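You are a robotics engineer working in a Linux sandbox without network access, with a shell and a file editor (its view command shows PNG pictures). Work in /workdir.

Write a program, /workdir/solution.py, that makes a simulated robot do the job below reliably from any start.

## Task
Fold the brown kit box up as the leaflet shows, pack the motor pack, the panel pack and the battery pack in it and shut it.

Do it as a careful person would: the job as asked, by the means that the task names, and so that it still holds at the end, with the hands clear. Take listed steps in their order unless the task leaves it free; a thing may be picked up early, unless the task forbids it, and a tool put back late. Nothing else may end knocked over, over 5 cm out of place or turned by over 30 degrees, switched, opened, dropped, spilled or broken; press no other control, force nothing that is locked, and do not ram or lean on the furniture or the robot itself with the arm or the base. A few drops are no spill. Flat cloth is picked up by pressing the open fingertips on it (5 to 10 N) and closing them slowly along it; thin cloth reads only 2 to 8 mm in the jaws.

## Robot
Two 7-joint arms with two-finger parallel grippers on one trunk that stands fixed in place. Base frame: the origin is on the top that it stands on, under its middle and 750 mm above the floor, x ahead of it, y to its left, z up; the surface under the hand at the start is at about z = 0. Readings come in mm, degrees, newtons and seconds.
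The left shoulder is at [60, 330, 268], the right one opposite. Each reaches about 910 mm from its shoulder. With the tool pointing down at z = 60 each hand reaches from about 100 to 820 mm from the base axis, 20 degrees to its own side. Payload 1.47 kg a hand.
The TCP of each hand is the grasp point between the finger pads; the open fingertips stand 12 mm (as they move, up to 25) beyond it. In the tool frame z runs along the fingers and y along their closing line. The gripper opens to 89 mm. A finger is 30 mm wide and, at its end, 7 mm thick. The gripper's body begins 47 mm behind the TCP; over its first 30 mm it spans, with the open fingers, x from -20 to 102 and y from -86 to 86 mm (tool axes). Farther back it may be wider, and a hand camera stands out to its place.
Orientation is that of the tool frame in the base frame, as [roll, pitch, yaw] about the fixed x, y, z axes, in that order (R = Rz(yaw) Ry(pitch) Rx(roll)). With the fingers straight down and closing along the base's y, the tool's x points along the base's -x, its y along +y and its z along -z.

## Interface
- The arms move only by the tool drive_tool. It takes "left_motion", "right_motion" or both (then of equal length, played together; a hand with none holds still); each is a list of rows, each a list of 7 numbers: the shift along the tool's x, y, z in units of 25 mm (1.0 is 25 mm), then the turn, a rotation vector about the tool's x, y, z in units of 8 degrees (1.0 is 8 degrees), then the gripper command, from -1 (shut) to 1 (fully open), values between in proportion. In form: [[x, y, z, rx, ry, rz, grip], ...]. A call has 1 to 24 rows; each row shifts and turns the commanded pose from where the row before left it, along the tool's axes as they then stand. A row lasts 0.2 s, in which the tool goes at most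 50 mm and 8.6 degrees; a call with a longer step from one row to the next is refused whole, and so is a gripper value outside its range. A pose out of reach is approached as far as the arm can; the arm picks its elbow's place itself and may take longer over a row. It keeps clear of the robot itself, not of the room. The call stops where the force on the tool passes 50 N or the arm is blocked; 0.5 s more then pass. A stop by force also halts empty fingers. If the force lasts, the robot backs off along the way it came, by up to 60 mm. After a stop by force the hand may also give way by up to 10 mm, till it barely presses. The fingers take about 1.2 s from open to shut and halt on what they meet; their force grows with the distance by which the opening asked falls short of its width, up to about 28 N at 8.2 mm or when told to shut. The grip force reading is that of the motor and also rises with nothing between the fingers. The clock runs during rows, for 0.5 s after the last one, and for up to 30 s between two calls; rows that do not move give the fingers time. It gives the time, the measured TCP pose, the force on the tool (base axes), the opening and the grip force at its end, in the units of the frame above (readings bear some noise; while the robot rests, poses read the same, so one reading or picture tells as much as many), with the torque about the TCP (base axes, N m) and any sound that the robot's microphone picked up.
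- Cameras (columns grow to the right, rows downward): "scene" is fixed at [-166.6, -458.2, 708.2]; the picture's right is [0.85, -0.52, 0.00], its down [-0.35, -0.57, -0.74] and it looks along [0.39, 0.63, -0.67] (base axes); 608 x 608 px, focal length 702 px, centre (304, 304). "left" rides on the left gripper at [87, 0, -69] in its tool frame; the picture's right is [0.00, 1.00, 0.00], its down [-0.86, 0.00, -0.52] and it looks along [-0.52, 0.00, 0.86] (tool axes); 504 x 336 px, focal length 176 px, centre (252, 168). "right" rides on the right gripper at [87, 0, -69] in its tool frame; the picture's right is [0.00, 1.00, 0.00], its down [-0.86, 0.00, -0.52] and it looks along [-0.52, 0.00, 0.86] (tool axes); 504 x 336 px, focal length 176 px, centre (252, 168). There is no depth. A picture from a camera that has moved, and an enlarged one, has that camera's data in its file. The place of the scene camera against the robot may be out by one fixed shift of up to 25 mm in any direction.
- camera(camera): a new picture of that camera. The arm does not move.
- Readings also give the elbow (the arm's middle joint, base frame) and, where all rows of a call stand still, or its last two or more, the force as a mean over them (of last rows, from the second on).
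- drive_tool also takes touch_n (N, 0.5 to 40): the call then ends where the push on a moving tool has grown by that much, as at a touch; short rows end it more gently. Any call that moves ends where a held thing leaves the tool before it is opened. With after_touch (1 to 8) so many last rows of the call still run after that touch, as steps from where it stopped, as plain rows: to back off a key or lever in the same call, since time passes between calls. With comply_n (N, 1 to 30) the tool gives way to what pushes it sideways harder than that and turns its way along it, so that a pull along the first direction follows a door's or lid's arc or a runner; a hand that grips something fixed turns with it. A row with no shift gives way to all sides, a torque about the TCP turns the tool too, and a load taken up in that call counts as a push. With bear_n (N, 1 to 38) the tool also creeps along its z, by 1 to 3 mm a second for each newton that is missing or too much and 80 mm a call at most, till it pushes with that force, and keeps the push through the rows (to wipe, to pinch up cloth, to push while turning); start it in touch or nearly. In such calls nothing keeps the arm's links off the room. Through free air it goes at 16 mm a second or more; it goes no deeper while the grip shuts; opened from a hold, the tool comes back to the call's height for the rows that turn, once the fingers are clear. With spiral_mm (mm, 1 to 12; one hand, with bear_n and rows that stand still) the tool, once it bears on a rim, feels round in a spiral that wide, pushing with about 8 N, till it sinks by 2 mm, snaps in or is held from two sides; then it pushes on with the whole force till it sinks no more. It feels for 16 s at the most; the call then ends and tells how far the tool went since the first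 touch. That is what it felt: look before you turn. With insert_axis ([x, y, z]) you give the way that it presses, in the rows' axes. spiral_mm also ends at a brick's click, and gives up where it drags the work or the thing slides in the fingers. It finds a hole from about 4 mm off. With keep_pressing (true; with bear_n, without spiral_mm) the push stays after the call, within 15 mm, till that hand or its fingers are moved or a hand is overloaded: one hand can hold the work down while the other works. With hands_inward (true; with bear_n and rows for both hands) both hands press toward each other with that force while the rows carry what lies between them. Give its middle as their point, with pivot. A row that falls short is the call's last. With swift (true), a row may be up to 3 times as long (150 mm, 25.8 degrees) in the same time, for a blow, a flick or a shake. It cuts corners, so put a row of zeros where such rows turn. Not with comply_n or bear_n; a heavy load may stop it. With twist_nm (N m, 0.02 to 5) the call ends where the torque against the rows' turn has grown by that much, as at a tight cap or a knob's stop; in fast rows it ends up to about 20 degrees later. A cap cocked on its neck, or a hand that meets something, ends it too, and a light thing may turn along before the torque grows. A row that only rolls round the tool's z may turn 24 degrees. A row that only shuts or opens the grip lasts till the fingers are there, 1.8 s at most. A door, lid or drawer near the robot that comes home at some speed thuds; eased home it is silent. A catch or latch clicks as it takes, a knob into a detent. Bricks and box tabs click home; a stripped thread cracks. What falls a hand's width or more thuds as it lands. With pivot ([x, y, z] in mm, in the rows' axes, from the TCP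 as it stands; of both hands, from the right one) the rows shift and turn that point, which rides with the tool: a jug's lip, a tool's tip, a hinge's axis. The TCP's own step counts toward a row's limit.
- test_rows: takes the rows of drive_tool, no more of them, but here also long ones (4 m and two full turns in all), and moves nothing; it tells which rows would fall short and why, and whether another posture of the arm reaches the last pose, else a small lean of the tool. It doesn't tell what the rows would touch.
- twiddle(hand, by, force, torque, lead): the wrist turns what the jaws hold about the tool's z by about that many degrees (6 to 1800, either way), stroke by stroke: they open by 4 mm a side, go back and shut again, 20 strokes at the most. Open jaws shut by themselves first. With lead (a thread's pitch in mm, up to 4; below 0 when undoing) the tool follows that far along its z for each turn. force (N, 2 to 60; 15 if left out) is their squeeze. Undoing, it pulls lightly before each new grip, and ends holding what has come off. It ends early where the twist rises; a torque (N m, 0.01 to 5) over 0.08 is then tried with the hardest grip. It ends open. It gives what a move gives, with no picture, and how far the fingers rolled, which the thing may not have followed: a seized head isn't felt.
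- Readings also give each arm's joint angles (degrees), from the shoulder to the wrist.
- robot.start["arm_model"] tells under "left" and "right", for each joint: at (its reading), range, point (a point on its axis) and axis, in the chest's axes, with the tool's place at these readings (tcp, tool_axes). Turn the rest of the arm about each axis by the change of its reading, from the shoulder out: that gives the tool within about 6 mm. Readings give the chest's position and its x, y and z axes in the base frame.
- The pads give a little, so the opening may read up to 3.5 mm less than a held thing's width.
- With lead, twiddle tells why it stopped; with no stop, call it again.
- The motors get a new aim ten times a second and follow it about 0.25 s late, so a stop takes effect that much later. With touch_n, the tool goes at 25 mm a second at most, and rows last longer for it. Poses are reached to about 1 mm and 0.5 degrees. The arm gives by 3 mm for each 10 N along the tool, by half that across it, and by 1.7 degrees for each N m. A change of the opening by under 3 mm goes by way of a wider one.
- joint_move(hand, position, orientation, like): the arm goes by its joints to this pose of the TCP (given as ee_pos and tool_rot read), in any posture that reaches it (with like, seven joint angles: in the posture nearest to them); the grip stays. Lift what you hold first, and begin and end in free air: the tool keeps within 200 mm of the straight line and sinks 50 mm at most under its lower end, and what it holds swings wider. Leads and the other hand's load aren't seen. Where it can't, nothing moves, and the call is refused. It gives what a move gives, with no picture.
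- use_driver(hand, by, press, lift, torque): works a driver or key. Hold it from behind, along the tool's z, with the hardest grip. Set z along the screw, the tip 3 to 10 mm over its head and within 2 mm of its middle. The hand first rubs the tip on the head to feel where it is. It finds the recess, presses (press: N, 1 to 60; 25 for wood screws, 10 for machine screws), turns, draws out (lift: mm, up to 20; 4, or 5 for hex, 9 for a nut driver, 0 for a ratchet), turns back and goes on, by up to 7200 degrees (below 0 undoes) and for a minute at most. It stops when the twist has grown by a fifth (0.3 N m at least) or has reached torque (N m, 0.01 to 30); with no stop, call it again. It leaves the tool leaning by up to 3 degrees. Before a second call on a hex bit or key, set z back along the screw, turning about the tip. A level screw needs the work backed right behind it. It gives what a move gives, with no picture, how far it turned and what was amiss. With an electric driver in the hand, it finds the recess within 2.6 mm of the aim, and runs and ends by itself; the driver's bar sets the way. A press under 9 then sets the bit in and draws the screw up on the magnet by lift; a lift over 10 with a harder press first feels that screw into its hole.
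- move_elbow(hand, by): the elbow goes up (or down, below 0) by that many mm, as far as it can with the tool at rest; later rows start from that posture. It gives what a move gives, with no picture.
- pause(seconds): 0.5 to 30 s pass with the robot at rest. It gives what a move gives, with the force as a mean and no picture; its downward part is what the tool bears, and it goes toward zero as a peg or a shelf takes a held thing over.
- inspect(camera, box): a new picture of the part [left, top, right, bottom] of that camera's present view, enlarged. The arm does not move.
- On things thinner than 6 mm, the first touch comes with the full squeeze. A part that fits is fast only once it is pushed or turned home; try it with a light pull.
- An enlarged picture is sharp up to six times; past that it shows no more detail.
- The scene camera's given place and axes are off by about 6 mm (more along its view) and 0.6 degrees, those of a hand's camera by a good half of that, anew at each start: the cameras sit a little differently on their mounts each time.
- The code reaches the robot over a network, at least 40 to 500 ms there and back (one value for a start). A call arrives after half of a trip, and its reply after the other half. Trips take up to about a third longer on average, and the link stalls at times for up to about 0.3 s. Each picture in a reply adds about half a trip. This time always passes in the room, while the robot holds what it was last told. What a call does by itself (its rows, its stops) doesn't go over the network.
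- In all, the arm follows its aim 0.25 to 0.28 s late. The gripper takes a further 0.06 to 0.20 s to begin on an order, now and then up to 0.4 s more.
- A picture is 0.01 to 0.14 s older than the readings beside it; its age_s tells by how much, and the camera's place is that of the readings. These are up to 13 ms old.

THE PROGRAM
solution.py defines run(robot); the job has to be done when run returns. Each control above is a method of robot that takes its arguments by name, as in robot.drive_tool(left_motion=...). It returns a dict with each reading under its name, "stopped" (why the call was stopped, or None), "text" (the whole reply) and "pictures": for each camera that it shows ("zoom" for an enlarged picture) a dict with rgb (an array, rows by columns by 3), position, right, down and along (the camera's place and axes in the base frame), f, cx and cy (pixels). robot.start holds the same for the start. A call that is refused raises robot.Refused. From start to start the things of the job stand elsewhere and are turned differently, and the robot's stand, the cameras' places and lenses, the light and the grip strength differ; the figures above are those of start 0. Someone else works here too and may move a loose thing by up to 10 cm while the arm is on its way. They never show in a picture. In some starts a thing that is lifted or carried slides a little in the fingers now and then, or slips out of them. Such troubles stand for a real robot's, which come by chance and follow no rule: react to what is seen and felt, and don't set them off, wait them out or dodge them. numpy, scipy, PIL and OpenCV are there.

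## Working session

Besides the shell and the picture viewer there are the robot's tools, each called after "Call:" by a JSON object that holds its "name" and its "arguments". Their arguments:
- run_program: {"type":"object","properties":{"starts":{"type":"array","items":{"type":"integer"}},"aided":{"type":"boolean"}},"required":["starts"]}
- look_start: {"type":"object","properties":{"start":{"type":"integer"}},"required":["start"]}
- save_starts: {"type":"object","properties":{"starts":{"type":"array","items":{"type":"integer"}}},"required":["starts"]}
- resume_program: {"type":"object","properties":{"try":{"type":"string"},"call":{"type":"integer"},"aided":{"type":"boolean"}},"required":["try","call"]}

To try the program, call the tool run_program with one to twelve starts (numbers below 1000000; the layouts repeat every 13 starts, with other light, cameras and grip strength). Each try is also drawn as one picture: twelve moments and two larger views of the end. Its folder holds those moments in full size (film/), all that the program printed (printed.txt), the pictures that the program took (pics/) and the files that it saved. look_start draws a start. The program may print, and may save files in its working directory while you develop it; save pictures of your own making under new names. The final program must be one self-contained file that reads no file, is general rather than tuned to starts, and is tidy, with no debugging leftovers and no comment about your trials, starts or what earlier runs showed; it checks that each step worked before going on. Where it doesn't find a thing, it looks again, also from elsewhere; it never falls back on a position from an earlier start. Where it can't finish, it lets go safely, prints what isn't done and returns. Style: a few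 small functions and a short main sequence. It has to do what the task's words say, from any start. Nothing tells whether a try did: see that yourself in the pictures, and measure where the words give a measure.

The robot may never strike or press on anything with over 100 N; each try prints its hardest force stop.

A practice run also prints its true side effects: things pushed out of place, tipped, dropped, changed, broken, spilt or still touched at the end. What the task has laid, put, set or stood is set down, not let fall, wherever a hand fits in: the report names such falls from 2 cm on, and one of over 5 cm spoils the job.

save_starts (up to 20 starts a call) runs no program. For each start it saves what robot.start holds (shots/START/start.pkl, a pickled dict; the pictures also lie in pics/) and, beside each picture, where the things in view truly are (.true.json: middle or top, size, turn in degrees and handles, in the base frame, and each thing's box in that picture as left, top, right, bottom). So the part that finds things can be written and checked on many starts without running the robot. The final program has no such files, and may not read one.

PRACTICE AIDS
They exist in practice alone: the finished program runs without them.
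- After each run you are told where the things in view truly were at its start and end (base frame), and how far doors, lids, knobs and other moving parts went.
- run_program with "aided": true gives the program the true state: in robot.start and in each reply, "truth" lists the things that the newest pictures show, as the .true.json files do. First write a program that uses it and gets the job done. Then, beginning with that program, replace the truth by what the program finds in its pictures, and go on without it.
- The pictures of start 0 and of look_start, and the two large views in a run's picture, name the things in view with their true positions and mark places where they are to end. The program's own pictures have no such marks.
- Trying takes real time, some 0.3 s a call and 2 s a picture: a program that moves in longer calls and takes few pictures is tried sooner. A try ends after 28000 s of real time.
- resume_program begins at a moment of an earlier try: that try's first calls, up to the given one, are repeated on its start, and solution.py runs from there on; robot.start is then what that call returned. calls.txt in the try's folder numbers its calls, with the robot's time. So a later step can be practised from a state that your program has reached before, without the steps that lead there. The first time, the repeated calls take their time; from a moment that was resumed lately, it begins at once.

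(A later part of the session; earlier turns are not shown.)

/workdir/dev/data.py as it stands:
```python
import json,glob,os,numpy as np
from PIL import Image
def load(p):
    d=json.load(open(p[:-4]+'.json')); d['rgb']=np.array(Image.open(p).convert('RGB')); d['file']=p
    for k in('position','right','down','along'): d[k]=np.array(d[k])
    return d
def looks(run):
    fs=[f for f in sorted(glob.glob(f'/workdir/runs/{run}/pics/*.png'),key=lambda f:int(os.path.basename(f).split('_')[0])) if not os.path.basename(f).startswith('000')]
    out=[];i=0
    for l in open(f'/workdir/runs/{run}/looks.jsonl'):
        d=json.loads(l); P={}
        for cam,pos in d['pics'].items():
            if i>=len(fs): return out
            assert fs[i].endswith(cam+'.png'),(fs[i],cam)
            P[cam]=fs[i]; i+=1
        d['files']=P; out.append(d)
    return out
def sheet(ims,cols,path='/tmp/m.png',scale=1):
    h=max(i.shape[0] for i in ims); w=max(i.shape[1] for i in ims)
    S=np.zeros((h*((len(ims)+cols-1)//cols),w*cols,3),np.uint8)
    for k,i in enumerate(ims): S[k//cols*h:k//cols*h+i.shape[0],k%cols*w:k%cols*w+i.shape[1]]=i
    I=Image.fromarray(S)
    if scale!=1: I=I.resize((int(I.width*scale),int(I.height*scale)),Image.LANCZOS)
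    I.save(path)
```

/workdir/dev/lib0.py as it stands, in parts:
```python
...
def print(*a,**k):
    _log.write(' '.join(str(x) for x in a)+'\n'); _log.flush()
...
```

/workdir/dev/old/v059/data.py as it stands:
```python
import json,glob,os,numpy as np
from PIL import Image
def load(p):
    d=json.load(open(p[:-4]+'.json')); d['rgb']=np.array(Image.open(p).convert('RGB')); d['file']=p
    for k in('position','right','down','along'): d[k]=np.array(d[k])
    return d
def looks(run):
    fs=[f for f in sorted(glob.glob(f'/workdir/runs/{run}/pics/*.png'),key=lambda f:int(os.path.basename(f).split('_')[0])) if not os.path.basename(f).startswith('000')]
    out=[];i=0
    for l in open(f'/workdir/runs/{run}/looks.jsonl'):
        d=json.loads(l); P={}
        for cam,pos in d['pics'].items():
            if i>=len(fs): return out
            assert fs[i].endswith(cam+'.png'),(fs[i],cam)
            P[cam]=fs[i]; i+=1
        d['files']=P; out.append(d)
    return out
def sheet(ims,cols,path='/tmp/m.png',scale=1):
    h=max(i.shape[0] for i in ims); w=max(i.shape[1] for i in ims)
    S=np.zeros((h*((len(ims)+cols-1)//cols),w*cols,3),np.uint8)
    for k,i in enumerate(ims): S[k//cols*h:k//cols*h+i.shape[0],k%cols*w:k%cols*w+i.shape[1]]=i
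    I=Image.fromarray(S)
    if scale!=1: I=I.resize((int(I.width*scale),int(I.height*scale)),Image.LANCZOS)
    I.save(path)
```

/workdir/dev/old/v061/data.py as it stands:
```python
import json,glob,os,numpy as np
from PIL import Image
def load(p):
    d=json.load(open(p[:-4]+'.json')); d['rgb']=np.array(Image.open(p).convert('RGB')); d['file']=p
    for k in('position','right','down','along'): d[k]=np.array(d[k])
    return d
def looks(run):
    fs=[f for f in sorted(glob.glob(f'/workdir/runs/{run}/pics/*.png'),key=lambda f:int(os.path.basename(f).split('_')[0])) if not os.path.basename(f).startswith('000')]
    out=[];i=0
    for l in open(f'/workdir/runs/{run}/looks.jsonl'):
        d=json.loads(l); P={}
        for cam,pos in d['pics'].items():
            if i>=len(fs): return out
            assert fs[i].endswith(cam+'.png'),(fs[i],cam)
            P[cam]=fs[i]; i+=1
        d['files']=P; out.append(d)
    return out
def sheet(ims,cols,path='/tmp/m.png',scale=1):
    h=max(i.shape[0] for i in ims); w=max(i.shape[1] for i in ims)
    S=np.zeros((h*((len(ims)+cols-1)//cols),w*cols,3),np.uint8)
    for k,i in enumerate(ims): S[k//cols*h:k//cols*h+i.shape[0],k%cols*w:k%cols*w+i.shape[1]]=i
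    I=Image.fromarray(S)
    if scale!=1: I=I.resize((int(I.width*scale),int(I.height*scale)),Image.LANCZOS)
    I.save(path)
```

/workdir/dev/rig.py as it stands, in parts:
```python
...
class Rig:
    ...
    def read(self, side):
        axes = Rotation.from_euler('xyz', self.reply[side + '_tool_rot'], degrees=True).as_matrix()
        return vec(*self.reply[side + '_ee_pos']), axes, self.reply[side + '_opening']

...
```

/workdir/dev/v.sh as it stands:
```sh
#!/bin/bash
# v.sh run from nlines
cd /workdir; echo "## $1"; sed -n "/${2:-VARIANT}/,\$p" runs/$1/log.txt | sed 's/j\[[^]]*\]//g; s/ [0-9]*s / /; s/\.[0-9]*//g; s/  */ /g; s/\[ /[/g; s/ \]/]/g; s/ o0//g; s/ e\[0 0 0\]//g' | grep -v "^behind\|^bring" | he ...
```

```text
truly, parts that move: brown kit box left front ear turns from 90 (shut) to 0 (open) degrees: -0 at the start, -22.2 to 145.4 on the way, 89.6 at the end; brown kit box left side turns from 90 (shut) to 0 (open) degrees: 0 at the start, 0 to 145.3 on the way, 89.7 at the end; brown kit box left back ear turns from 90 (shut) to 0 (open) degrees: 0 at the start, -22.2 to 172 on the way, 89.9 at the end; brown kit box front wall turns from 90 (shut) to 0 (open) degrees: -0 at the start, -0.2 to 90.6 on the way, 89.5 at the end; brown kit box wall top turns from 90 (shut) to 0 (open) degrees: -0 at the start, -0 to 83.7 on the way, 81.6 at the end; brown kit box inner wall turns from 90 (shut) to 0 (open) degrees: 0 at the start, 0 to 123.6 on the way, 97.5 at the end; brown kit box left lid wing turns from 90 (shut) to 0 (open) degrees: 0 at the start, 0 to 172 on the way, 93.6 at the end; brown kit box back wall turns from 90 (shut) to 0 (open) degrees: -0 at the start, -1 to 90.6 on the way, 87.6 at the end
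8

start 61: the program ran to its end; ended at 1010 s after 637 calls; force stops 2, the hardest at 55 N; side effects: none; picture: runs/067_start61/film.png
truly, at the start (base frame, mm): brown kit box middle [195.0, -161.0, 2.0], turned 161.0 degrees; motor pack middle [211.0, 194.0, 22.0], turned 94.0 degrees; brown kit box inside top [195.0, -163.0, 3.0], turned 161.0 degrees; panel pack middle [133.0, 195.0, 17.0], turned 85.0 degrees; battery pack middle [55.0, 197.0, 18.0], turned 97.0 degrees; brown kit box left front ear middle [341.0, -107.0, 2.0], turned to -0.0 degrees (shut 90.0, open 0.0); brown kit box left side middle [310.0, -200.0, 2.0], turned to 0.0 degrees (shut 90.0, open 0.0); brown kit box wall top middle [234.0, -44.0, 2.0], turned to -0.0 degrees (shut 90.0, open 0.0); brown kit box front wall middle [226.0, -70.0, 2.0], turned to -0.0 degrees (shut 90.0, open 0.0); brown kit box inner wall middle [243.0, -19.0, 2.0], turned to 0.0 degrees (shut 90.0, open 0.0); brown kit box left back ear middle [279.0, -290.0, 2.0], turned to 0.0 degrees (shut 90.0, open 0.0); pack board middle [133.0, 195.0, 4.0], turned 89.0 degrees; brown kit box back wall middle [165.0, -252.0, 2.0], turned to -0.0 degrees (shut 90.0, open 0.0); brown kit box left lid wing middle [240.0, -376.0, 2.0], turned to 0.0 degrees (shut 90.0, open 0.0)
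truly, at the end (base frame, mm): brown kit box middle [209.0, 24.0, 2.0], turned -176.0 degrees; motor pack middle [167.0, 57.0, 17.0], turned -177.0 degrees; brown kit box inside top [209.0, 22.0, 3.0], turned -176.0 degrees; panel pack middle [245.0, 52.0, 12.0], turned 180.0 degrees; battery pack middle [164.0, 20.0, 13.0], turned -178.0 degrees; brown kit box lid flap middle [214.0, -47.0, 183.0], turned to 47.1 degrees (shut 90.0, open 0.0); brown kit box lid middle [216.0, -70.0, 106.0], turned to 44.7 degrees (shut 90.0, open 0.0); brown kit box right lid wing middle [122.0, -59.0, 106.0], turned to 87.6 degrees (shut 90.0, open 0.0); brown kit box left lid wing middle [307.0, -45.0, 106.0], turned to 87.7 degrees (shut 90.0, open 0.0); brown kit box right back ear middle [144.0, -49.0, 26.0], turned to 91.8 degrees (shut 90.0, open 0.0); brown kit box back wall middle [216.0, -63.0, 21.0], turned to 51.8 degrees (shut 90.0, open 0.0); brown kit box left back ear middle [284.0, -38.0, 26.0], turned to 93.4 degrees (shut 90.0, open 0.0); brown kit box right side middle [112.0, 16.0, 26.0], turned to 88.9 degrees (shut 90.0, open 0.0); brown kit box wall top middle [204.0, 92.0, 50.0], turned to 83.4 degrees (shut 90.0, open 0.0); brown kit box left side middle [306.0, 31.0, 26.0], turned to 88.9 degrees (shut 90.0, open 0.0); brown kit box inner wall middle [204.0, 88.0, 27.0], turned to 95.7 degrees (shut 90.0, open 0.0)
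truly, parts that move: brown kit box left front ear turns from 90 (shut) to 0 (open) degrees: -0 at the start, -18.9 to 141.8 on the way, 89.6 at the end; brown kit box left side turns from 90 (shut) to 0 (open) degrees: 0 at the start, 0 to 143.9 on the way, 88.9 at the end; brown kit box wall top turns from 90 (shut) to 0 (open) degrees: -0 at the start, -0 to 87.2 on the way, 83.4 at the end; brown kit box front wall turns from 90 (shut) to 0 (open) degrees: -0 at the start, -0.2 to 90.6 on the way, 89.4 at the end; brown kit box inner wall turns from 90 (shut) to 0 (open) degrees: 0 at the start, 0 to 109.7 on the way, 95.7 at the end; brown kit box left back ear turns from 90 (shut) to 0 (open) degrees: 0 at the start, -18.8 to 172 on the way, 93.4 at the end; brown kit box back wall turns from 90 (shut) to 0 (open) degrees: -0 at the start, -0.4 to 92.3 on the way, 51.8 at the end; brown kit box left lid wing turns from 90 (shut) to 0 (open) degrees: 0 at the start, 0 to 172 on the way, 87.7 at the end
9
far_side: the far side does not stand
shut_lid: the lid springs open
shut_lid: stopped in row 6 (right hand): the force on the tool passed its limit at 55 N (the readings are from after the stop); the commanded pose is now the measured one
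shut_lid: stopped in row 6 (right hand): the force on the tool passed its limit at 55 N (the readings are from after the stop); the commanded pose is now the measured one
shut_lid: the box has been moved
Stopped: shut_lid did not work. Not done: shut lid

start 62: the program ran to its end; ended at 1227 s after 717 calls; force stops 0; side effects: none; picture: runs/067_start62/film.png
truly, at the start (base frame, mm): brown kit box middle [73.0, -180.0, 2.0], turned -172.0 degrees; motor pack middle [155.0, 72.0, 22.0], turned -1.0 degrees; brown kit box inside top [73.0, -182.0, 3.0], turned -172.0 degrees; panel pack middle [163.0, 150.0, 17.0], turned -10.0 degrees; battery pack middle [171.0, 228.0, 18.0], turned 2.0 degrees; brown kit box left back ear middle [206.0, -257.0, 2.0], turned to 0.0 degrees (shut 90.0, open 0.0); brown kit box left side middle [192.0, -163.0, 2.0], turned to 0.0 degrees (shut 90.0, open 0.0); pack board middle [163.0, 150.0, 4.0], turned -6.0 degrees; brown kit box left lid wing middle [209.0, -352.0, 2.0], turned to 0.0 degrees (shut 90.0, open 0.0); brown kit box left front ear middle [178.0, -66.0, 2.0], turned to -0.0 degrees (shut 90.0, open 0.0)
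truly, at the end (base frame, mm): brown kit box middle [187.0, -11.0, 7.0], turned -168.0 degrees; motor pack middle [138.0, -3.0, 24.0], turned 8.0 degrees; brown kit box inside top [187.0, -13.0, 8.0], turned -168.0 degrees; panel pack middle [226.0, 3.0, 18.0], turned 14.0 degrees; battery pack middle [154.0, -47.0, 16.0], turned 12.0 degrees; brown kit box lid flap middle [212.0, -129.0, 177.0], turned to 56.0 degrees (shut 90.0, open 0.0); brown kit box right lid wing middle [120.0, -132.0, 104.0], turned to 94.0 degrees (shut 90.0, open 0.0); brown kit box lid middle [213.0, -130.0, 98.0], turned to 39.2 degrees (shut 90.0, open 0.0); brown kit box left lid wing middle [297.0, -94.0, 104.0], turned to 94.5 degrees (shut 90.0, open 0.0); brown kit box wall top middle [173.0, 52.0, 61.0], turned to 82.1 degrees (shut 90.0, open 0.0); brown kit box right back ear middle [133.0, -94.0, 26.0], turned to 91.2 degrees (shut 90.0, open 0.0); brown kit box right side middle [93.0, -34.0, 31.0], turned to 89.2 degrees (shut 90.0, open 0.0); brown kit box back wall middle [206.0, -99.0, 17.0], turned to 44.1 degrees (shut 90.0, open 0.0); brown kit box inner wall middle [174.0, 50.0, 37.0], turned to 97.0 degrees (shut 90.0, open 0.0); brown kit box left back ear middle [269.0, -64.0, 25.0], turned to 91.2 degrees (shut 90.0, open 0.0); brown kit box front wall middle [172.0, 57.0, 37.0], turned to 89.5 degrees (shut 90.0, open 0.0)
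truly, parts that move: brown kit box left back ear turns from 90 (shut) to 0 (open) degrees: 0 at the start, -24.6 to 172 on the way, 91.2 at the end; brown kit box left side turns from 90 (shut) to 0 (open) degrees: 0 at the start, 0 to 146.1 on the way, 91 at the end; brown kit box left lid wing turns from 90 (shut) to 0 (open) degrees: 0 at the start, 0 to 172 on the way, 94.5 at the end; brown kit box left front ear turns from 90 (shut) to 0 (open) degrees: -0 at the start, -24.6 to 148.5 on the way, 89.6 at the end; brown kit box lid turns from 90 (shut) to 0 (open) degrees: 0 at the start, -0.8 to 77 on the way, 39.2 at the end; brown kit box back wall turns from 90 (shut) to 0 (open) degrees: -0 at the start, -0.9 to 90.6 on the way, 44.1 at the end; brown kit box lid flap turns from 90 (shut) to 0 (open) degrees: 0 at the start, 0 to 110.3 on the way, 56 at the end; brown kit box front wall turns from 90 (shut) to 0 (open) degrees: -0 at the start, -0.2 to 90.6 on the way, 89.5 at the end
10
far_wing: the edge slipped off the pad
far_wing: the edge slipped off the pad
shut_lid: the box has been moved
carry: the jaws missed the card
carry: the box has been moved
carry: the jaws missed the card
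carry: the jaws missed the card
carry: the jaws missed the card
carry: the jaws missed the card
Stopped: the box does not slide to its place. Not done: shut lid

start 64: the program ran to its end; ended at 1136 s after 588 calls; force stops 2, the hardest at 50 N; side effects: none; picture: runs/067_start64/film.png
truly, at the start (base frame, mm): brown kit box middle [99.0, -163.0, 2.0], turned 20.0 degrees; motor pack middle [377.0, -578.0, 22.0], turned 66.0 degrees; brown kit box inside top [98.0, -161.0, 3.0], turned 20.0 degrees; panel pack middle [309.0, -540.0, 17.0], turned 57.0 degrees; battery pack middle [241.0, -502.0, 18.0], turned 69.0 degrees; box leaflet middle [438.0, -115.0, 133.0], turned -75.0 degrees; brown kit box right side middle [212.0, -121.0, 2.0], turned to 0.0 degrees (shut 90.0, open 0.0); brown kit box right back ear middle [179.0, -32.0, 2.0], turned to 0.0 degrees (shut 90.0, open 0.0); pack board middle [309.0, -540.0, 4.0], turned 61.0 degrees; brown kit box right front ear middle [246.0, -213.0, 2.0], turned to -0.0 degrees (shut 90.0, open 0.0); brown kit box right lid wing middle [137.0, 53.0, 2.0], turned to 0.0 degrees (shut 90.0, open 0.0); brown kit box inner wall middle [151.0, -304.0, 2.0], turned to -0.0 degrees (shut 90.0, open 0.0); brown kit box wall top middle [141.0, -279.0, 2.0], turned to -0.0 degrees (shut 90.0, open 0.0); brown kit box back wall middle [66.0, -73.0, 2.0], turned to -0.0 degrees (shut 90.0, open 0.0); brown kit box front wall middle [132.0, -253.0, 2.0], turned to -0.0 degrees (shut 90.0, open 0.0)
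truly, at the end (base frame, mm): brown kit box inside top [188.0, 47.0, 3.0], turned -1.0 degrees; brown kit box lid middle [188.0, 52.0, 48.0], turned to 94.0 degrees (shut 90.0, open 0.0); brown kit box wall top middle [187.0, -23.0, 50.0], turned to 87.9 degrees (shut 90.0, open 0.0); brown kit box back wall middle [189.0, 118.0, 26.0], turned to 87.5 degrees (shut 90.0, open 0.0); brown kit box left lid wing middle [97.0, 51.0, 30.0], turned to 94.8 degrees (shut 90.0, open 0.0); brown kit box right lid wing middle [277.0, 49.0, 30.0], turned to 99.6 degrees (shut 90.0, open 0.0); brown kit box inner wall middle [187.0, -20.0, 26.0], turned to 91.3 degrees (shut 90.0, open 0.0); brown kit box front wall middle [187.0, -27.0, 26.0], turned to 89.4 degrees (shut 90.0, open 0.0); brown kit box left side middle [91.0, 46.0, 26.0], turned to 89.5 degrees (shut 90.0, open 0.0); brown kit box right side middle [284.0, 44.0, 26.0], turned to 89.8 degrees (shut 90.0, open 0.0); box leaflet middle [446.0, -119.0, 133.0], turned -77.0 degrees
truly, parts that move: brown kit box right side turns from 90 (shut) to 0 (open) degrees: 0 at the start, 0 to 145.2 on the way, 89.8 at the end; brown kit box right back ear turns from 90 (shut) to 0 (open) degrees: 0 at the start, -22.5 to 172 on the way, 89.4 at the end; brown kit box right front ear turns from 90 (shut) to 0 (open) degrees: -0 at the start, -22.5 to 148.6 on the way, 89.6 at the end; brown kit box right lid wing turns from 90 (shut) to 0 (open) degrees: 0 at the start, 0 to 172 on the way, 99.6 at the end; brown kit box inner wall turns from 90 (shut) to 0 (open) degrees: -0 at the start, -0 to 109.2 on the way, 91.3 at the end; brown kit box wall top turns from 90 (shut) to 0 (open) degrees: -0 at the start, -0 to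 94.6 on the way, 87.9 at the end; brown kit box back wall turns from 90 (shut) to 0 (open) degrees: -0 at the start, -0.3 to 90.8 on the way, 87.5 at the end; brown kit box front wall turns from 90 (shut) to 0 (open) degrees: -0 at the start, -0.2 to 90.6 on the way, 89.4 at the end
12
drag_blank: stopped in row 9 (right hand): the force on the tool passed its limit at 50 N (the readings are from after the stop); the commanded pose is now the measured one
back_ears: stopped in row 2 (left hand): the force on the tool passed its limit at 50 N (the readings are from after the stop); the commanded pose is now the measured one
```

```bash
cd /workdir; cat > dev/c.sh <<'E'
#!/bin/bash
sed 's/j\[[^]]*\]//g; s/ [0-9]*s / /; s/  */ /g; s/\[ /[/g; s/ \]/]/g; s/ o0//g; s/\. / /g; s/\.\]/]/g' | cut -c1-${1:-150}
E
chmod +x dev/c.sh; for s in 59 54 57; do echo "## $s"; sed -n '/near_wing done/,/far_wing done/p' runs/067_start$s/log.txt | grep -E '^(table|swept|lean|first|  high|   !)' | dev/c.sh 120 | head -12; done; echo; sed -n '/near_side done/,$p' runs/067_start52/log.txt | grep -E '^(at edge|off|curled|   !)' | dev/c.sh | head -12
```

```text
## 59
table N[121.3 190.8 23.6] e[0.6 0.8 0.8] F[-2 2 7] o46 box[1 2 2] -0
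swept N[111.2 189.6 24.2] e[6.6 -0.4 1.8] F[11 1 -1] o48 fwg=3 box[1 2 2] -0
 ! 312 stopped in row 1 (right hand): the held thing left the tool
lean N[109.9 189.3 24.3] e[6.6 -0.7 1.9] F[13 0 3] o48 box[0 2 2] -0
 high -1.7 off 0.2 more 8.3
 ! 314 stopped in row 3 (right hand): the held thing left the tool
first N[98.6 190 43.3] e[0 0 0] F[0 0 0] o45 fwg=-0 box[-6 1 2] 2
table N[121.3 189.9 24] e[0.7 -0.1 1.2] F[1 3 3] o47 box[2 1 2] 1
swept N[118.3 190.1 23.7] e[13.7 0.1 0.9] F[29 2 -14] o51 box[2 1 2] 1
lean N[118.3 190.1 23.7] e[13.7 0.1 0.9] F[29 2 -14] o51 box[2 1 2] 1
 high -1.3 off -8.2 more 7.0
first N[108 190 43.8] e[0 0 0] F[0 0 0] o45 box[2 1 2] 1
## 54
table N[122.2 189.4 25] e[1.6 -0.6 2.2] F[1 3 7] o46 box[3 2 2] -0
swept N[111.6 188.9 25.5] e[7 -1.1 1.7] F[13 0 0] o47 box[3 2 2] -0
lean N[111.6 188.9 25.5] e[7 -1.1 1.7] F[13 0 0] o47 box[3 2 2] -0
 high -0.3 off -1.5 more 7.0
first N[101.8 190.7 45.9] e[0 0 0] F[0 0 0] o45 fwg=5 box[3 2 2] 1
table N[121.5 189.8 25] e[0.8 -0.2 2.2] F[1 2 6] o45 box[2 2 2] 1
swept N[111.3 189.3 25.3] e[6.6 -0.7 1.5] F[12 2 1] o47 box[2 2 2] 1
lean N[110.2 188.8 25.8] e[7.6 -1.2 2] F[14 1 1] o48 box[1 2 2] 1
 high -0.3 off -0.1 more 9.0
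first N[102.8 189.4 47.9] e[4.6 -0.6 2.7] F[7 -1 1] o46 fwg=40 box[1 2 2] 1
lean N[58.7 190.2 34] e[2 0.2 2.7] F[2 -1 9] o24 box[1 2 2] 1
## 57
table N[122.6 190.3 24.5] e[2 0.3 1.7] F[1 2 5] o45 box[2 2 2] -0
swept N[110.2 189.2 25.8] e[5.5 -0.8 2.5] F[11 3 0] o47 box[2 2 2] -0
lean N[109.6 188.5 25.3] e[7.5 -1.5 2] F[14 1 1] o47 box[1 2 2] -0
 high -0.8 off 0.6 more 9.6
first N[102.7 188.9 47.4] e[5.8 -1.1 2.7] F[11 1 3] o47 fwg=34 box[1 2 2] -0
lean N[59.9 188.9 33.1] e[3.3 -1.1 3.2] F[5 3 9] o24 box[1 2 2] -0

at edge F[55.2 -156.8 24.6] e[0.2 -9.2 -0.7] F[0 -17 10] o47 box[1 -4 2] -0
off -3.6747015248713524 more 10.674701524871352
 ! 158 stopped in row 3 (right hand): the held thing left the tool
curled F[55.4 -127.9 68] e[0 0 0] F[0 0 0] o45 box[2 1 2] -0
at edge F[55 -155.3 24.7] e[0 -7.7 -0.6] F[1 -16 13] o48 box[2 -3 2] 0
off -2.1590270932661895 more 9.159027093266161
 ! 187 stopped in row 3 (right hand): the held thing left the tool
curled F[54.8 -125.7 69.7] e[0 0 0] F[0 -1 1] o45 box[1 3 2] 0
at edge F[55.2 -156 24.8] e[0.2 -8.3 -0.5] F[0 -15 10] o48 box[2 -4 2] -1
off -2.837615038483193 more 9.837615038483193
 ! 214 stopped in row 3 (right hand): the held thing left the tool
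curled F[55.6 -125.7 68.7] e[0 0 0] F[0 0 1] o45 box[2 1 2] -1
```

```bash
cd /workdir; cat > /tmp/a.py <<'E'
import re,glob,numpy as np
def nums(s): return [float(x) for x in re.findall(r'-?\d+\.?\d*',s)]
rows=[];fw=[]
for d in sorted(glob.glob('runs/06[1-7]_start*')):
    L=open(d+'/log.txt').read().split('\n')
    step='';
    for i,l in enumerate(L):
        if l.startswith('  high'):
            h=nums(l); lean=next(x for x in L[i::-1] if x.startswith('lean')); tab=next(x for x in L[i::-1] if x.startswith('table')); first=next((x for x in L[i:i+5] if x.startswith('first')),None)
            if not first: continue
            g=lambda x:[np.array(nums(a)) for a in re.findall(r'\[([^]]*)\]',x)[:3]]
            p,e,f=g(lean); pt,et,ft=g(tab); p1,e1,f1=g(first)
            kind='flap' if p[1]>260 else ('fwing' if p[0]>0 else 'nwing') if p[1]>150 else ('fside' if p[0]>0 else 'nside')
            ax=1 if kind=='flap' else 0
            rows.append((kind,d[5:],abs(f1[ax])>=4,h[0],h[1],h[2],abs(f[ax]),f[2],p[2]-pt[2],abs(f1[ax])))
        if l.startswith('off '):
            h=nums(l); lean=L[i-1]; c=next((x for x in L[i:i+4] if x.startswith('curled')),None)
            if c:
                p,e,f=[np.array(nums(a)) for a in re.findall(r'\[([^]]*)\]',lean)[:3]]; f1=nums(re.findall(r'\[([^]]*)\]',c)[2])
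                fw.append((f1[1]<-3,-f[1],f[2],round(h[0],1),round(h[1],1),p[2],d[5:]))
for k in('fside','nside','nwing','fwing','flap'):
    R=[r for r in rows if r[0]==k]; ok=[r for r in R if r[2]]
    A=np.array([r[3:] for r in ok]); print(k,len(ok),'/',len(R),'high off more F Fz dz F1: mean',A.mean(0).round(1),'min',A.min(0).round(1),'max',A.max(0).round(1))
    for r in R:
        if not r[2]: print('    ',r[1],np.round(r[3:],1))
A=np.array([r[1:6] for r in fw if r[0]]); print('front',len(A),'/',len(fw),A.mean(0).round(1),A.min(0),A.max(0)); print(sorted(A[:,0]))
for r in fw:
    if not r[0]: print('   ',*r[1:])
E
python3 /tmp/a.py
```

```text
fside 34 / 34 high off more F Fz dz F1: mean [ 0.   0.1 10.5 13.4  0.1  1.3 10.4] min [-0.6 -2.3  8.  13.  -1.  -0.2  9. ] max [ 0.6  2.4 14.1 15.   2.   3.1 15. ]
nside 33 / 33 high off more F Fz dz F1: mean [ 0.   1.5 11.6 13.2  3.7 -0.  12.5] min [-1.2 -0.3  8.  13.   0.  -0.6 10. ] max [ 1.5  3.3 15.5 14.  13.   1.3 15. ]
nwing 31 / 31 high off more F Fz dz F1: mean [ 4.   0.7 12.3 13.4  1.1  0.5 11.8] min [ 3.  -1.2  8.1 13.  -1.  -0.6  9. ] max [ 4.4  2.4 16.2 15.   7.   2.  15. ]
fwing 30 / 37 high off more F Fz dz F1: mean [-0.5  0.1  8.9 13.7 -0.5  1.3  9.7] min [-1.5 -2.6  7.  13.  -8.  -1.   6. ] max [ 0.4  2.2 10.9 16.   1.   3.2 12. ]
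     067_start54 [-0.3 -1.5  7.  13.   0.   0.5  0. ]
     067_start58 [-1.3 -3.4  7.  20.  -8.  -1.3  1. ]
     067_start59 [-1.7  0.2  8.3 13.   3.   0.7  0. ]
     067_start59 [ -1.3  -8.2   7.   29.  -14.   -0.3   0. ]
     067_start59 [-1.5 -6.6  7.  23.  -7.   0.   0. ]
     067_start62 [-1.6  0.   9.  13.   0.   0.2  0. ]
     067_start62 [-1.4 -2.1  7.  14.  -4.  -0.7  0. ]
flap 30 / 30 high off more F Fz dz F1: mean [ 3.   0.4  7.  21.2  2.5 -0.1 15.5] min [ 2.2 -0.9  7.  17.   0.  -1.1 13. ] max [ 3.5  2.   7.  27.   9.   1.3 18. ]
front 32 / 38 [14.8  9.3 -2.2  9.2 24.9] [12.   6.  -4.1  7.8 24.6] [18.  15.  -0.8 11.1 25.4]
[np.float64(12.0), np.float64(12.0), np.float64(12.0), np.float64(13.0), np.float64(13.0), np.float64(13.0), np.float64(13.0), np.float64(13.0), np.float64(13.0), np.float64(13.0), np.float64(14.0), np.float64(14.0), np.float64(14.0), np.float64(14.0), np.float64(14.0), np.float64(14.0), np.float64(15.0), np.float64(15.0), np.float64(15.0), np.float64(16.0), np.float64(16.0), np.float64(16.0), np.float64(16.0), np.float64(16.0), np.float64(16.0), np.float64(16.0), np.float64(17.0), np.float64(17.0), np.float64(17.0), np.float64(17.0), np.float64(18.0), np.float64(18.0)]
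    18.0 10.0 -3.1 10.1 25.0 065_start41
    17.0 10.0 -3.7 10.7 24.6 067_start52
    16.0 13.0 -2.2 9.2 24.7 067_start52
    15.0 10.0 -2.8 9.8 24.8 067_start52
    17.0 12.0 -3.7 10.7 24.8 067_start52
    19.0 13.0 -3.9 10.9 24.5 067_start57
```

```bash
cd /workdir; sed -n '/fold_flap done/,$p' runs/067_start55/log.txt | grep -v '^bring' | dev/c.sh 130 | head -20; echo; sed -n '/fold_flap done/,$p' runs/067_start57/log.txt | grep -v '^bring' | dev/c.sh 130 | head -12; echo; grep -B7 -m1 'TROUBLE far_side' runs/067_start61/log.txt | dev/c.sh 130
```

```text
==== fold_flap done, calls 369
state fbe=94 ffe=90 fs=90 fwg=95 flap=54 fw=89 iw=94 nbe=95 nfe=90 ns=89 nwg=94 wt=85 box[2 -1 7] 0 t3
 see look True err[-1.6 0.4] -0.5 moved [0 -0.5] 
hold F[-40.5 -26.1 30.5] e[1 2.7 5.1] F[1 -1 14] box[2 1 7] 0 t3
 see look True err[-3.7 -0] -0.1 BIGERR moved [-2.1 0.6] 
pinched N[62.1 252.9 36.9] e[2 0.3 -0.9] F[-1 -3 2] o3 flap=90 box[4 0 6] 0 t2
lifted N[59.3 147.2 207.2] e[-0.7 2.5 -2.4] F[-4 0 -5] o3 F[-37.2 -23.7 32.1] e[2.3 5.4 6.7] F[2 2 14] bw=55 flap=29 lid=10 box[6 
let go N[60.5 242.2 167.9] e[0 0 0] F[0 0 -1] o80 bw=20 flap=54 lid=1 box[5 2 7] -1 t3
behind N[54.6 231.8 48.2] e[0 0 0] F[0 0 0] o80 bw=10 lid=-2 box[5 2 7] -1 t3
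upright N[48.6 34.3 163.4] e[0 0 0] F[0 1 1] o81 F[-39.1 -28 30.6] e[0.4 1.1 5.2] F[-1 -4 15] bw=44 flap=19 lid=62 box[4 -2 7] -1 
held N[51.7 29.3 164.5] e[0 0 0] F[1 0 0] o81 bw=49 lid=59 box[5 -1 7] -1 t3
 see look_round True err[-0.8 -0.5] 0.2 moved [3.9 -0.5] bw=17/16 lid=18/26 flap=38/32
AGAIN back_wall
state bw=16 fbe=94 ffe=90 fs=90 fwg=95 flap=32 fw=89 iw=94 lid=26 nbe=95 nfe=90 ns=89 nwg=94 wt=85 box[1 1 6] -0 t4
 see look True err[-0.9 -0.2] -0.3 moved [-0.1 0.3] 
hold F[-39.8 -26 30.5] e[0 1.8 7] F[0 -1 14] box[1 0 7] 0 t3
behind N[51.9 230.6 48.1] e[0 0 0] F[1 0 1] o81 bw=0 flap=42 lid=15 box[1 0 7] 1 t3
upright N[51 33.3 164.3] e[0 0 0] F[-1 1 1] o80 F[-39.9 -25.8 30.5] e[-0.1 2 7] F[0 -2 14] bw=46 flap=29 lid=62 box[1 0 7] 0 t3
held N[50.9 28.4 164.8] e[0 0 0] F[1 0 0] o80 box[1 0 7] 0 t3
 see look_round True err[-1 0.6] 0.1 moved [-0.2 0.9] bw=9/11 lid=27/30 flap=34/32

==== fold_flap done, calls 389
state fbe=93 ffe=90 fs=90 fwg=96 flap=58 fw=89 iw=90 nbe=92 nfe=90 ns=90 nwg=94 wt=89 box[0 0 2] 0
 see look True err[-0.4 0.8] -0.2 moved [-0 1.2] 
hold F[-39.7 -26.4 27.1] e[0.8 4.7 6.1] F[-2 -2 13] box[1 1 2] 0
 see look True err[0.5 -0.5] -0.1 moved [1.9 0.7] 
pinched N[60.6 251.9 37] e[0.5 -0.7 -0.8] F[1 6 1] o3 flap=90 box[-1 0 2] 0
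lifted N[61 145.4 208.6] e[1 0.7 -1] F[-2 0 -4] o3 F[-40.5 -25.9 29.2] e[1.9 5.9 8.2] F[1 -1 16] bw=56 flap=28 lid=9 box[-1 2 5] 0
let go N[62.3 242.6 167.7] e[0 0 0] F[0 0 0] o80 bw=22 flap=58 lid=1 box[0 2 2] -1
behind N[52.1 230.7 48.4] e[0 0 0] F[1 -1 0] o80 bw=14 lid=-2 box[0 2 2] -1
upright N[50.9 32.3 165.9] e[0 0 0] F[0 1 1] o80 F[-41.4 -27.7 27] e[1 4.1 6] F[1 -2 13] bw=84 lid=9 box[-1 -1 2] -1
held N[50.6 30.7 163.6] e[0 0 0] F[0 0 -1] o80 box[-1 -1 2] -1
 see look_round True err[0.2 -0.1] -0.2 moved [0.6 -0.6] bw=32/33 lid=0/-0 flap=57/58

 high -0.1 off -0.9 more 10.0
first F[120.8 -10.9 51.2] e[11.1 -0.9 1.4] F[15 -1 1] o47 fs=16 ns=3 box[1 -1 7] 0 t3
 off -4.1
released F[134.4 -9.1 26.5] e[0 0 0] F[1 0 0] o45 fs=1 box[2 -1 2] 0
folded F[59.3 -10.9 42.5] e[0 0 0] F[0 1 1] o24 box[2 -1 2] 0
left F[102.7 -13 133.8] e[0 0 0] F[0 -1 0] o40 box[2 -1 2] 0
 see look True err[-1 -0.2] 0.2 moved [1.4 -1.7] fs=1/1 ffe=-2/-0 fbe=-0/-0
TROUBLE far_side the far side does not stand
```

```bash
cd /workdir; dev/v.sh 067_start57 '^braced' 20 | cut -c1-130;  dev/v.sh 067_start62 '^braced' 22| cut -c1-130; dev/v.sh 067_start56 'AGAIN shut' 16 | cut -c1-150
```

```text
## 067_start57
braced F[42 -98 40] F[1 1 1] box[0 -2 2] -0
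upright N[51 81 173] F[1 0 0] F[42 -98 40] e[-0 -0 0] F[0 -1 1] lid=7 box[0 -2 2] -0
over N[53 48 101] e[1 0 0] F[0 1 3] F[42 -98 40] e[-0 -0 0] F[0 -2 0] bw=91 lid=50 box[0 -2 2] -0
F gone N[53 48 100] e[1 0 0] F[1 0 3] F[42 -132 137] F[0 0 0] box[0 -2 2] -0
154 N[53 43 93] e[1 1 0] F[-1 0 3] F[45 -87 132] F[-1 1 0] lid=62 box[0 -3 2] -0
154 55 N[53 43 92] F[0 0 1] F[45 -85 117] F[-1 0 1] flap=61 box[0 -3 2] -0
154 80 N[52 42 93] F[1 1 0] F[44 -78 109] e[-0 -0 -0] F[0 -2 1] flap=82 lid=64 box[-1 -2 2] -0
155 102 N[52 42 92] e[0 -0 0] F[-1 6 3] F[44 -72 101] e[-0 -0 -2] F[1 -5 0] bw=86 flap=100 lid=70 box[-1 -2 2] -0
160 104 N[52 38 88] e[-0 -0 0] F[-1 6 8] F[44 -74 88] e[-0 -2 -3] F[0 -6 -1] flap=103 lid=75 box[-1 -2 2] -1
164 101 N[52 36 86] e[0 0 1] F[0 5 8] F[44 -76 79] e[-0 -0 -3] F[0 -6 -1] lid=79 box[-1 -1 2] -1
168 95 N[52 33 85] e[0 -0 2] F[-1 5 9] F[44 -77 74] e[-1 0 -0] F[-2 -6 7] fbe=89 box[-1 -1 2] -1
F off N[52 32 83] e[-0 -1 0] F[0 2 4] F[45 -121 106] F[0 0 1] flap=92 lid=84 box[-1 -1 2] -1
177 N[52 28 76] e[-0 -1 0] F[1 -2 2] flap=87 lid=93 box[-1 -2 2] -1
free N[53 26 155] F[0 1 0] box[-1 -2 2] -1
 see look True err[0 2] 0 moved [-0 0] bw=89/87 lid=88/93 flap=86/86
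home N[19 -34 72] F[1 0 2] box[0 -3 2] -0
 see look_round True err[0 -2] 0 moved [0 -4] bw=84/88 lid=89/94 flap=86/86
==== shut_lid done, calls 531
state bw=88 fbe=89 ffe=90 fs=90 fwg=95 flap=86 fw=89 iw=91 lid=94 nbe=89 nfe=90 ns=90 nwg=94 wt=88 box[0 2 2] -0
## 067_start62
braced F[41 -96 39] F[0 -1 0] box[2 -3 6] 1 t3
upright N[52 80 173] F[0 1 0] F[41 -96 39] e[0 -0 0] F[0 -1 0] lid=7 box[2 -3 6] 1 t3
over N[53 48 101] e[1 0 1] F[0 2 3] F[41 -96 39] e[-0 -0 0] F[0 -1 1] bw=91 lid=55 box[1 -3 6] 1 t3
F gone N[53 48 101] e[0 0 1] F[0 1 2] F[45 -131 136] F[-1 0 0] box[1 -4 6] 1 t3
154 N[53 43 93] e[1 0 0] F[1 0 3] F[44 -87 133] F[1 0 0] lid=67 box[1 -4 6] 1 t3
154 55 N[53 43 93] e[1 0 0] F[0 -1 2] F[45 -84 117] F[-1 -1 0] box[1 -4 6] 1 t3
154 80 N[53 43 92] F[0 2 0] F[44 -78 110] F[0 -2 1] flap=68 box[1 -4 6] 1 t3
155 102 N[52 41 92] e[0 -0 0] F[0 2 2] F[44 -72 102] e[-0 -1 -1] F[-1 -3 1] bw=86 flap=85 lid=75 box[1 -3 6] 1 t3
160 104 N[53 39 91] e[0 0 3] F[-2 8 10] F[45 -72 96] e[0 0 4] F[-3 -10 13] fbe=89 box[1 -3 6] 1 t3
164 101 N[53 37 91] e[0 1 6] F[-3 14 21] F[47 -75 89] e[2 0 5] F[-1 -12 16] flap=88 iw=94 wt=85 box[1 -3 6] 0 t3
168 95 N[54 33 92] e[1 -0 9] F[-5 11 27] F[47 -79 80] e[2 -0 5] F[0 -15 19] bw=89 flap=93 iw=90 wt=90 box[2 -2 6] 0 t3
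F off N[56 31 92] e[3 -2 10] F[-3 7 23] F[44 -122 108] F[0 -1 0] lid=72 box[2 -2 7] 0 t3
177 N[57 25 93] e[5 -3 16] F[-2 12 39] box[3 -3 9] 0 t3
free N[57 25 173] F[0 0 0] flap=56 lid=52 box[1 -22 7] -9 t3
 see look True err[13 -116] 14 BIGERR moved [-33 -134] bw=48/91 lid=-2/52 flap=23/56
TROUBLE shut_lid the box has been moved
at N[20 182 173] F[0 0 0] F[66 41 107] e[0 0 -0] F[1 -1 0] box[-13 117 7] 15 t3
 see look_round True err[-29 -24] 89 BIGERR moved [-44 138] bw=5/49 lid=89/42 flap=-5/56
AGAIN shut_lid
state bw=49 fbe=91 ffe=90 fs=91 fwg=94 flap=56 fw=89 iw=90 lid=42 nbe=91 nfe=90 ns=89 nwg=94 wt=90 box[30 25 6] 89 t4
 see look True err[-27 -24] 90 BIGERR moved [2 0] 
pinched N[96 26 38] F[-1 0 0] o9 box[28 25 10] 90 t1
## 067_start56
AGAIN shut_lid
state bw=50 fbe=94 ffe=90 fs=90 fwg=94 flap=46 fw=90 iw=98 lid=42 nbe=91 nfe=90 ns=89 nwg=94 wt=81 box[1 -2 2] -0
 see look True err[-1 1] 0 moved [-0 -0] 
braced F[39 -95 39] F[0 0 0] box[1 1 2] 1
wall up N[50 81 67] e[-2 1 1] F[1 8 1] F[38 -97 39] e[-0 -1 -0] F[-1 -8 2] bw=91 lid=46 box[1 -3 2] 1 t1
corner N[51 79 82] e[-0 3 3] F[1 18 5] F[38 -99 38] e[-0 -4 -0] F[0 -16 1] fbe=114 box[2 -1 13] -0 t10
 ! 553 stopped in row 6 (left hand): the force on the tool passed its limit at 56 N (the readings are from after the stop)
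TROUBLE shut_lid stopped in row 6 (left hand): the force on the tool passed its limit at 56 N (the readings are from after the stop); the commanded po
at N[57 60 107] F[-1 5 2] F[37 -107 36] F[-1 -4 0] fbe=109 fwg=90 box[5 -4 26] -3 t20
 see look_round True err[-0 0] 0 moved [5 -2] bw=51/51 lid=42/42 flap=43/46
AGAIN shut_lid
state bw=51 fbe=94 ffe=90 fs=89 fwg=90 flap=46 fw=90 iw=99 lid=42 nbe=91 nfe=90 ns=89 nwg=93 wt=80 box[1 0 2] -0
 see look True err[0 -1] 0 moved [1 -1] 
pinched F[22 -66 55] F[0 0 0] o10 box[0 3 2] 0
carried F[22 -65 55] F[0 0 -1] o10 box[-1 3 2] 0
 see look_round True err[-1 0] 0 moved [-1 2] bw=52/50 lid=41/42 flap=45/46
```

```bash
cd /workdir; for s in 54 57 58 60 64; do grep -E '^(160|168|177|free)' runs/067_start$s/log.txt | sed 's/ e\[[^]]*\]//g; s/[NF]\[[^]]*\.[^]]*\]//g; s/box.*//' | dev/c.sh 100 | tr '\n' '|'; echo; done; cat runs/06[5-7]*/log.txt | grep '^  off' | awk '{print $2}' | sort -n | tr '\n' ' ' | cut -c1-330; echo; cat runs/06[5-7]*/log.txt | grep '^  off' | awk '{print $2}' | sort -n | tail -12| tr '\n' ' '; echo; grep -B5 -A1 'TROUBLE' runs/067_start64/log.txt | dev/c.sh 160
```

```text
160 104 F[0 3 4] F[0 -5 0] lid=76 |168 95 F[-1 4 7] F[-1 -6 4] lid=82 |177 F[2 0 2] bw=87 flap=88 lid=92 |free F[0 0 -1] |
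160 104 F[-1 6 8] F[0 -6 -1] flap=103 lid=75 |168 95 F[-1 5 9] F[-2 -6 7] fbe=89 |177 F[1 -2 2] flap=87 lid=93 |free F[0 1 0] |
160 104 F[-1 5 6] F[-1 -5 0] fbe=89 flap=94 lid=76 |168 95 F[-1 1 4] F[-1 -2 2] lid=83 |177 F[0 0 3] flap=88 lid=92 |free F[-2 -1 -1] |
160 104 F[-1 6 8] F[1 -5 0] flap=100 lid=73 |168 95 F[0 5 8] F[-3 -6 7] lid=80 |177 F[-1 1 2] flap=88 lid=91 |free F[-1 0 0] |
160 104 F[-1 4 9] F[1 -5 0] fbe=93 flap=98 lid=74 |168 95 F[-2 2 8] F[0 -4 1] flap=93 lid=82 |177 F[1 0 3] fbe=89 flap=88 lid=92 |free F[0 0 0] |
-4.1 -3.6 -1.7 -0.8 -0.5 -0.5 -0.4 -0.4 -0.4 -0.3 -0.3 -0.3 -0.2 -0.2 -0.1 -0.1 0.0 0.0 0.1 0.2 0.2 0.2 0.2 0.2 0.3 0.3 0.3 0.3 0.3 0.3 0.3 0.4 0.4 0.4 0.4 0.4 0.4 0.4 0.5 0.5 0.5 0.5 0.5 0.5 0.5 0.5 0.5 0.5 0.6 0.6 0.6 0.6 0.6 0.6 0.6 0.6 0.6 0.7 0.7 0.7 0.7 0.7 0.7 0.7 0.7 0.8 0.8 0.8 0.8 0.8 0.8 0.8 0.9 0.9 1.0 1.0 1.0 1.0 1.

1.4 1.4 1.4 1.5 1.5 1.7 1.8 1.9 1.9 2.0 2.2 2.3 
 see look_round True err[1.5 2.9] -0.5 moved [62.8 140.8] 
bring [59.7 139.6 0] -25.471048288253513
 see look True err[7.7 -2.1] -0.0 BIGERR moved [6.2 -4.9] 
hold F[-21.7 -43.2 29.7] e[1.2 1.9 1.8] F[2 1 9] box[-8 2 2] 0
 ! 35 stopped in row 9 (right hand): the force on the tool passed its limit at 50 N (the readings are from after the stop)
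TROUBLE drag_blank stopped in row 9 (right hand): the force on the tool passed its limit at 50 N (the readings are from after the stop); the commanded pose is n
at N[299.2 229.4 341.9] e[0 0 0] F[0 0 0] o88 F[-6.7 -6.4 30] e[0 0 0] F[-1 -1 2] box[3 24 2] 0
--
behind N[89.9 103.8 33.9] e[0 0 0] F[0 1 0] o44 box[0 0 2] -0
squeezed N[93.9 48.5 41.8] e[-0.1 2.5 3.4] F[1 5 3] o8 fbe=172 box[0 0 2] -0
left N[88.7 107.4 100.5] e[0 0 0] F[0 0 0] o44 fbe=94 box[0 0 2] -0
 see look True err[0.2 -0.1] 0.4 moved [0.1 0.2] 
 ! 273 stopped in row 2 (left hand): the force on the tool passed its limit at 50 N (the readings are from after the stop)
TROUBLE back_ears stopped in row 2 (left hand): the force on the tool passed its limit at 50 N (the readings are from after the stop); the commanded pose is now
at N[96.4 23.3 56.3] e[0 0 0] F[0 1 0] o40 F[-50.2 -26.5 28.5] e[0 0 0] F[0 -1 1] box[0 0 2] -0
```

```bash
cd /workdir; cat > /tmp/a.py <<'E'
exec(open('/workdir/dev/t0.py').read())
L=looks('067_start64'); o=None
for i,d in enumerate(L):
    t=d['truth'].get('box leaflet')
    if t and (o is None or np.linalg.norm(np.subtract(t['centre'],o))>1): o=t['centre']; print(d['time'],d['by'][:4],t['centre'],t['yaw'],t.get('size'))
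K=[i for i,d in enumerate(L) if d['by'][:4]==['look','hover','pinch','back_ears'] or d['by'][:3]==['hover','pinch','back_ears']]
print([(L[i]['time'],L[i]['files']) for i in K][:2])
sheet([load(list(L[i]['files'].values())[0])['rgb'] for i in K[:2]],2)
E
python3 /tmp/a.py; grep -A3 '^273' runs/067_start64/calls.txt | cut -c1-400 | head -3; grep -n 'back_ears' runs/067_start64/printed.txt
```

```text
9.0 ['find_blank', 'run', '<module>', '_run_code'] [438.0, -115.0, 133.0] -75.0 [420.0, 193.0, 265.0]
256.2 ['bring', 'achieve', 'run', '<module>'] [440.0, -115.0, 133.0] -76.0 [420.0, 193.0, 265.0]
475.4 ['bring', 'achieve', 'run', '<module>'] [443.0, -118.0, 133.0] -76.0 [420.0, 193.0, 265.0]
624.8 ['achieve', 'run', '<module>', '_run_code'] [446.0, -119.0, 133.0] -77.0 [420.0, 193.0, 265.0]
[(517.5, {'left': '/workdir/runs/067_start64/pics/314_left.png'}), (517.5, {'right': '/workdir/runs/067_start64/pics/315_right.png'})]
273 520.5 s drive_tool
274 522.3 s drive_tool
275 523.8 s drive_tool
3:back_ears: stopped in row 2 (left hand): the force on the tool passed its limit at 50 N (the readings are from after the stop); the commanded pose is now the measured one
```

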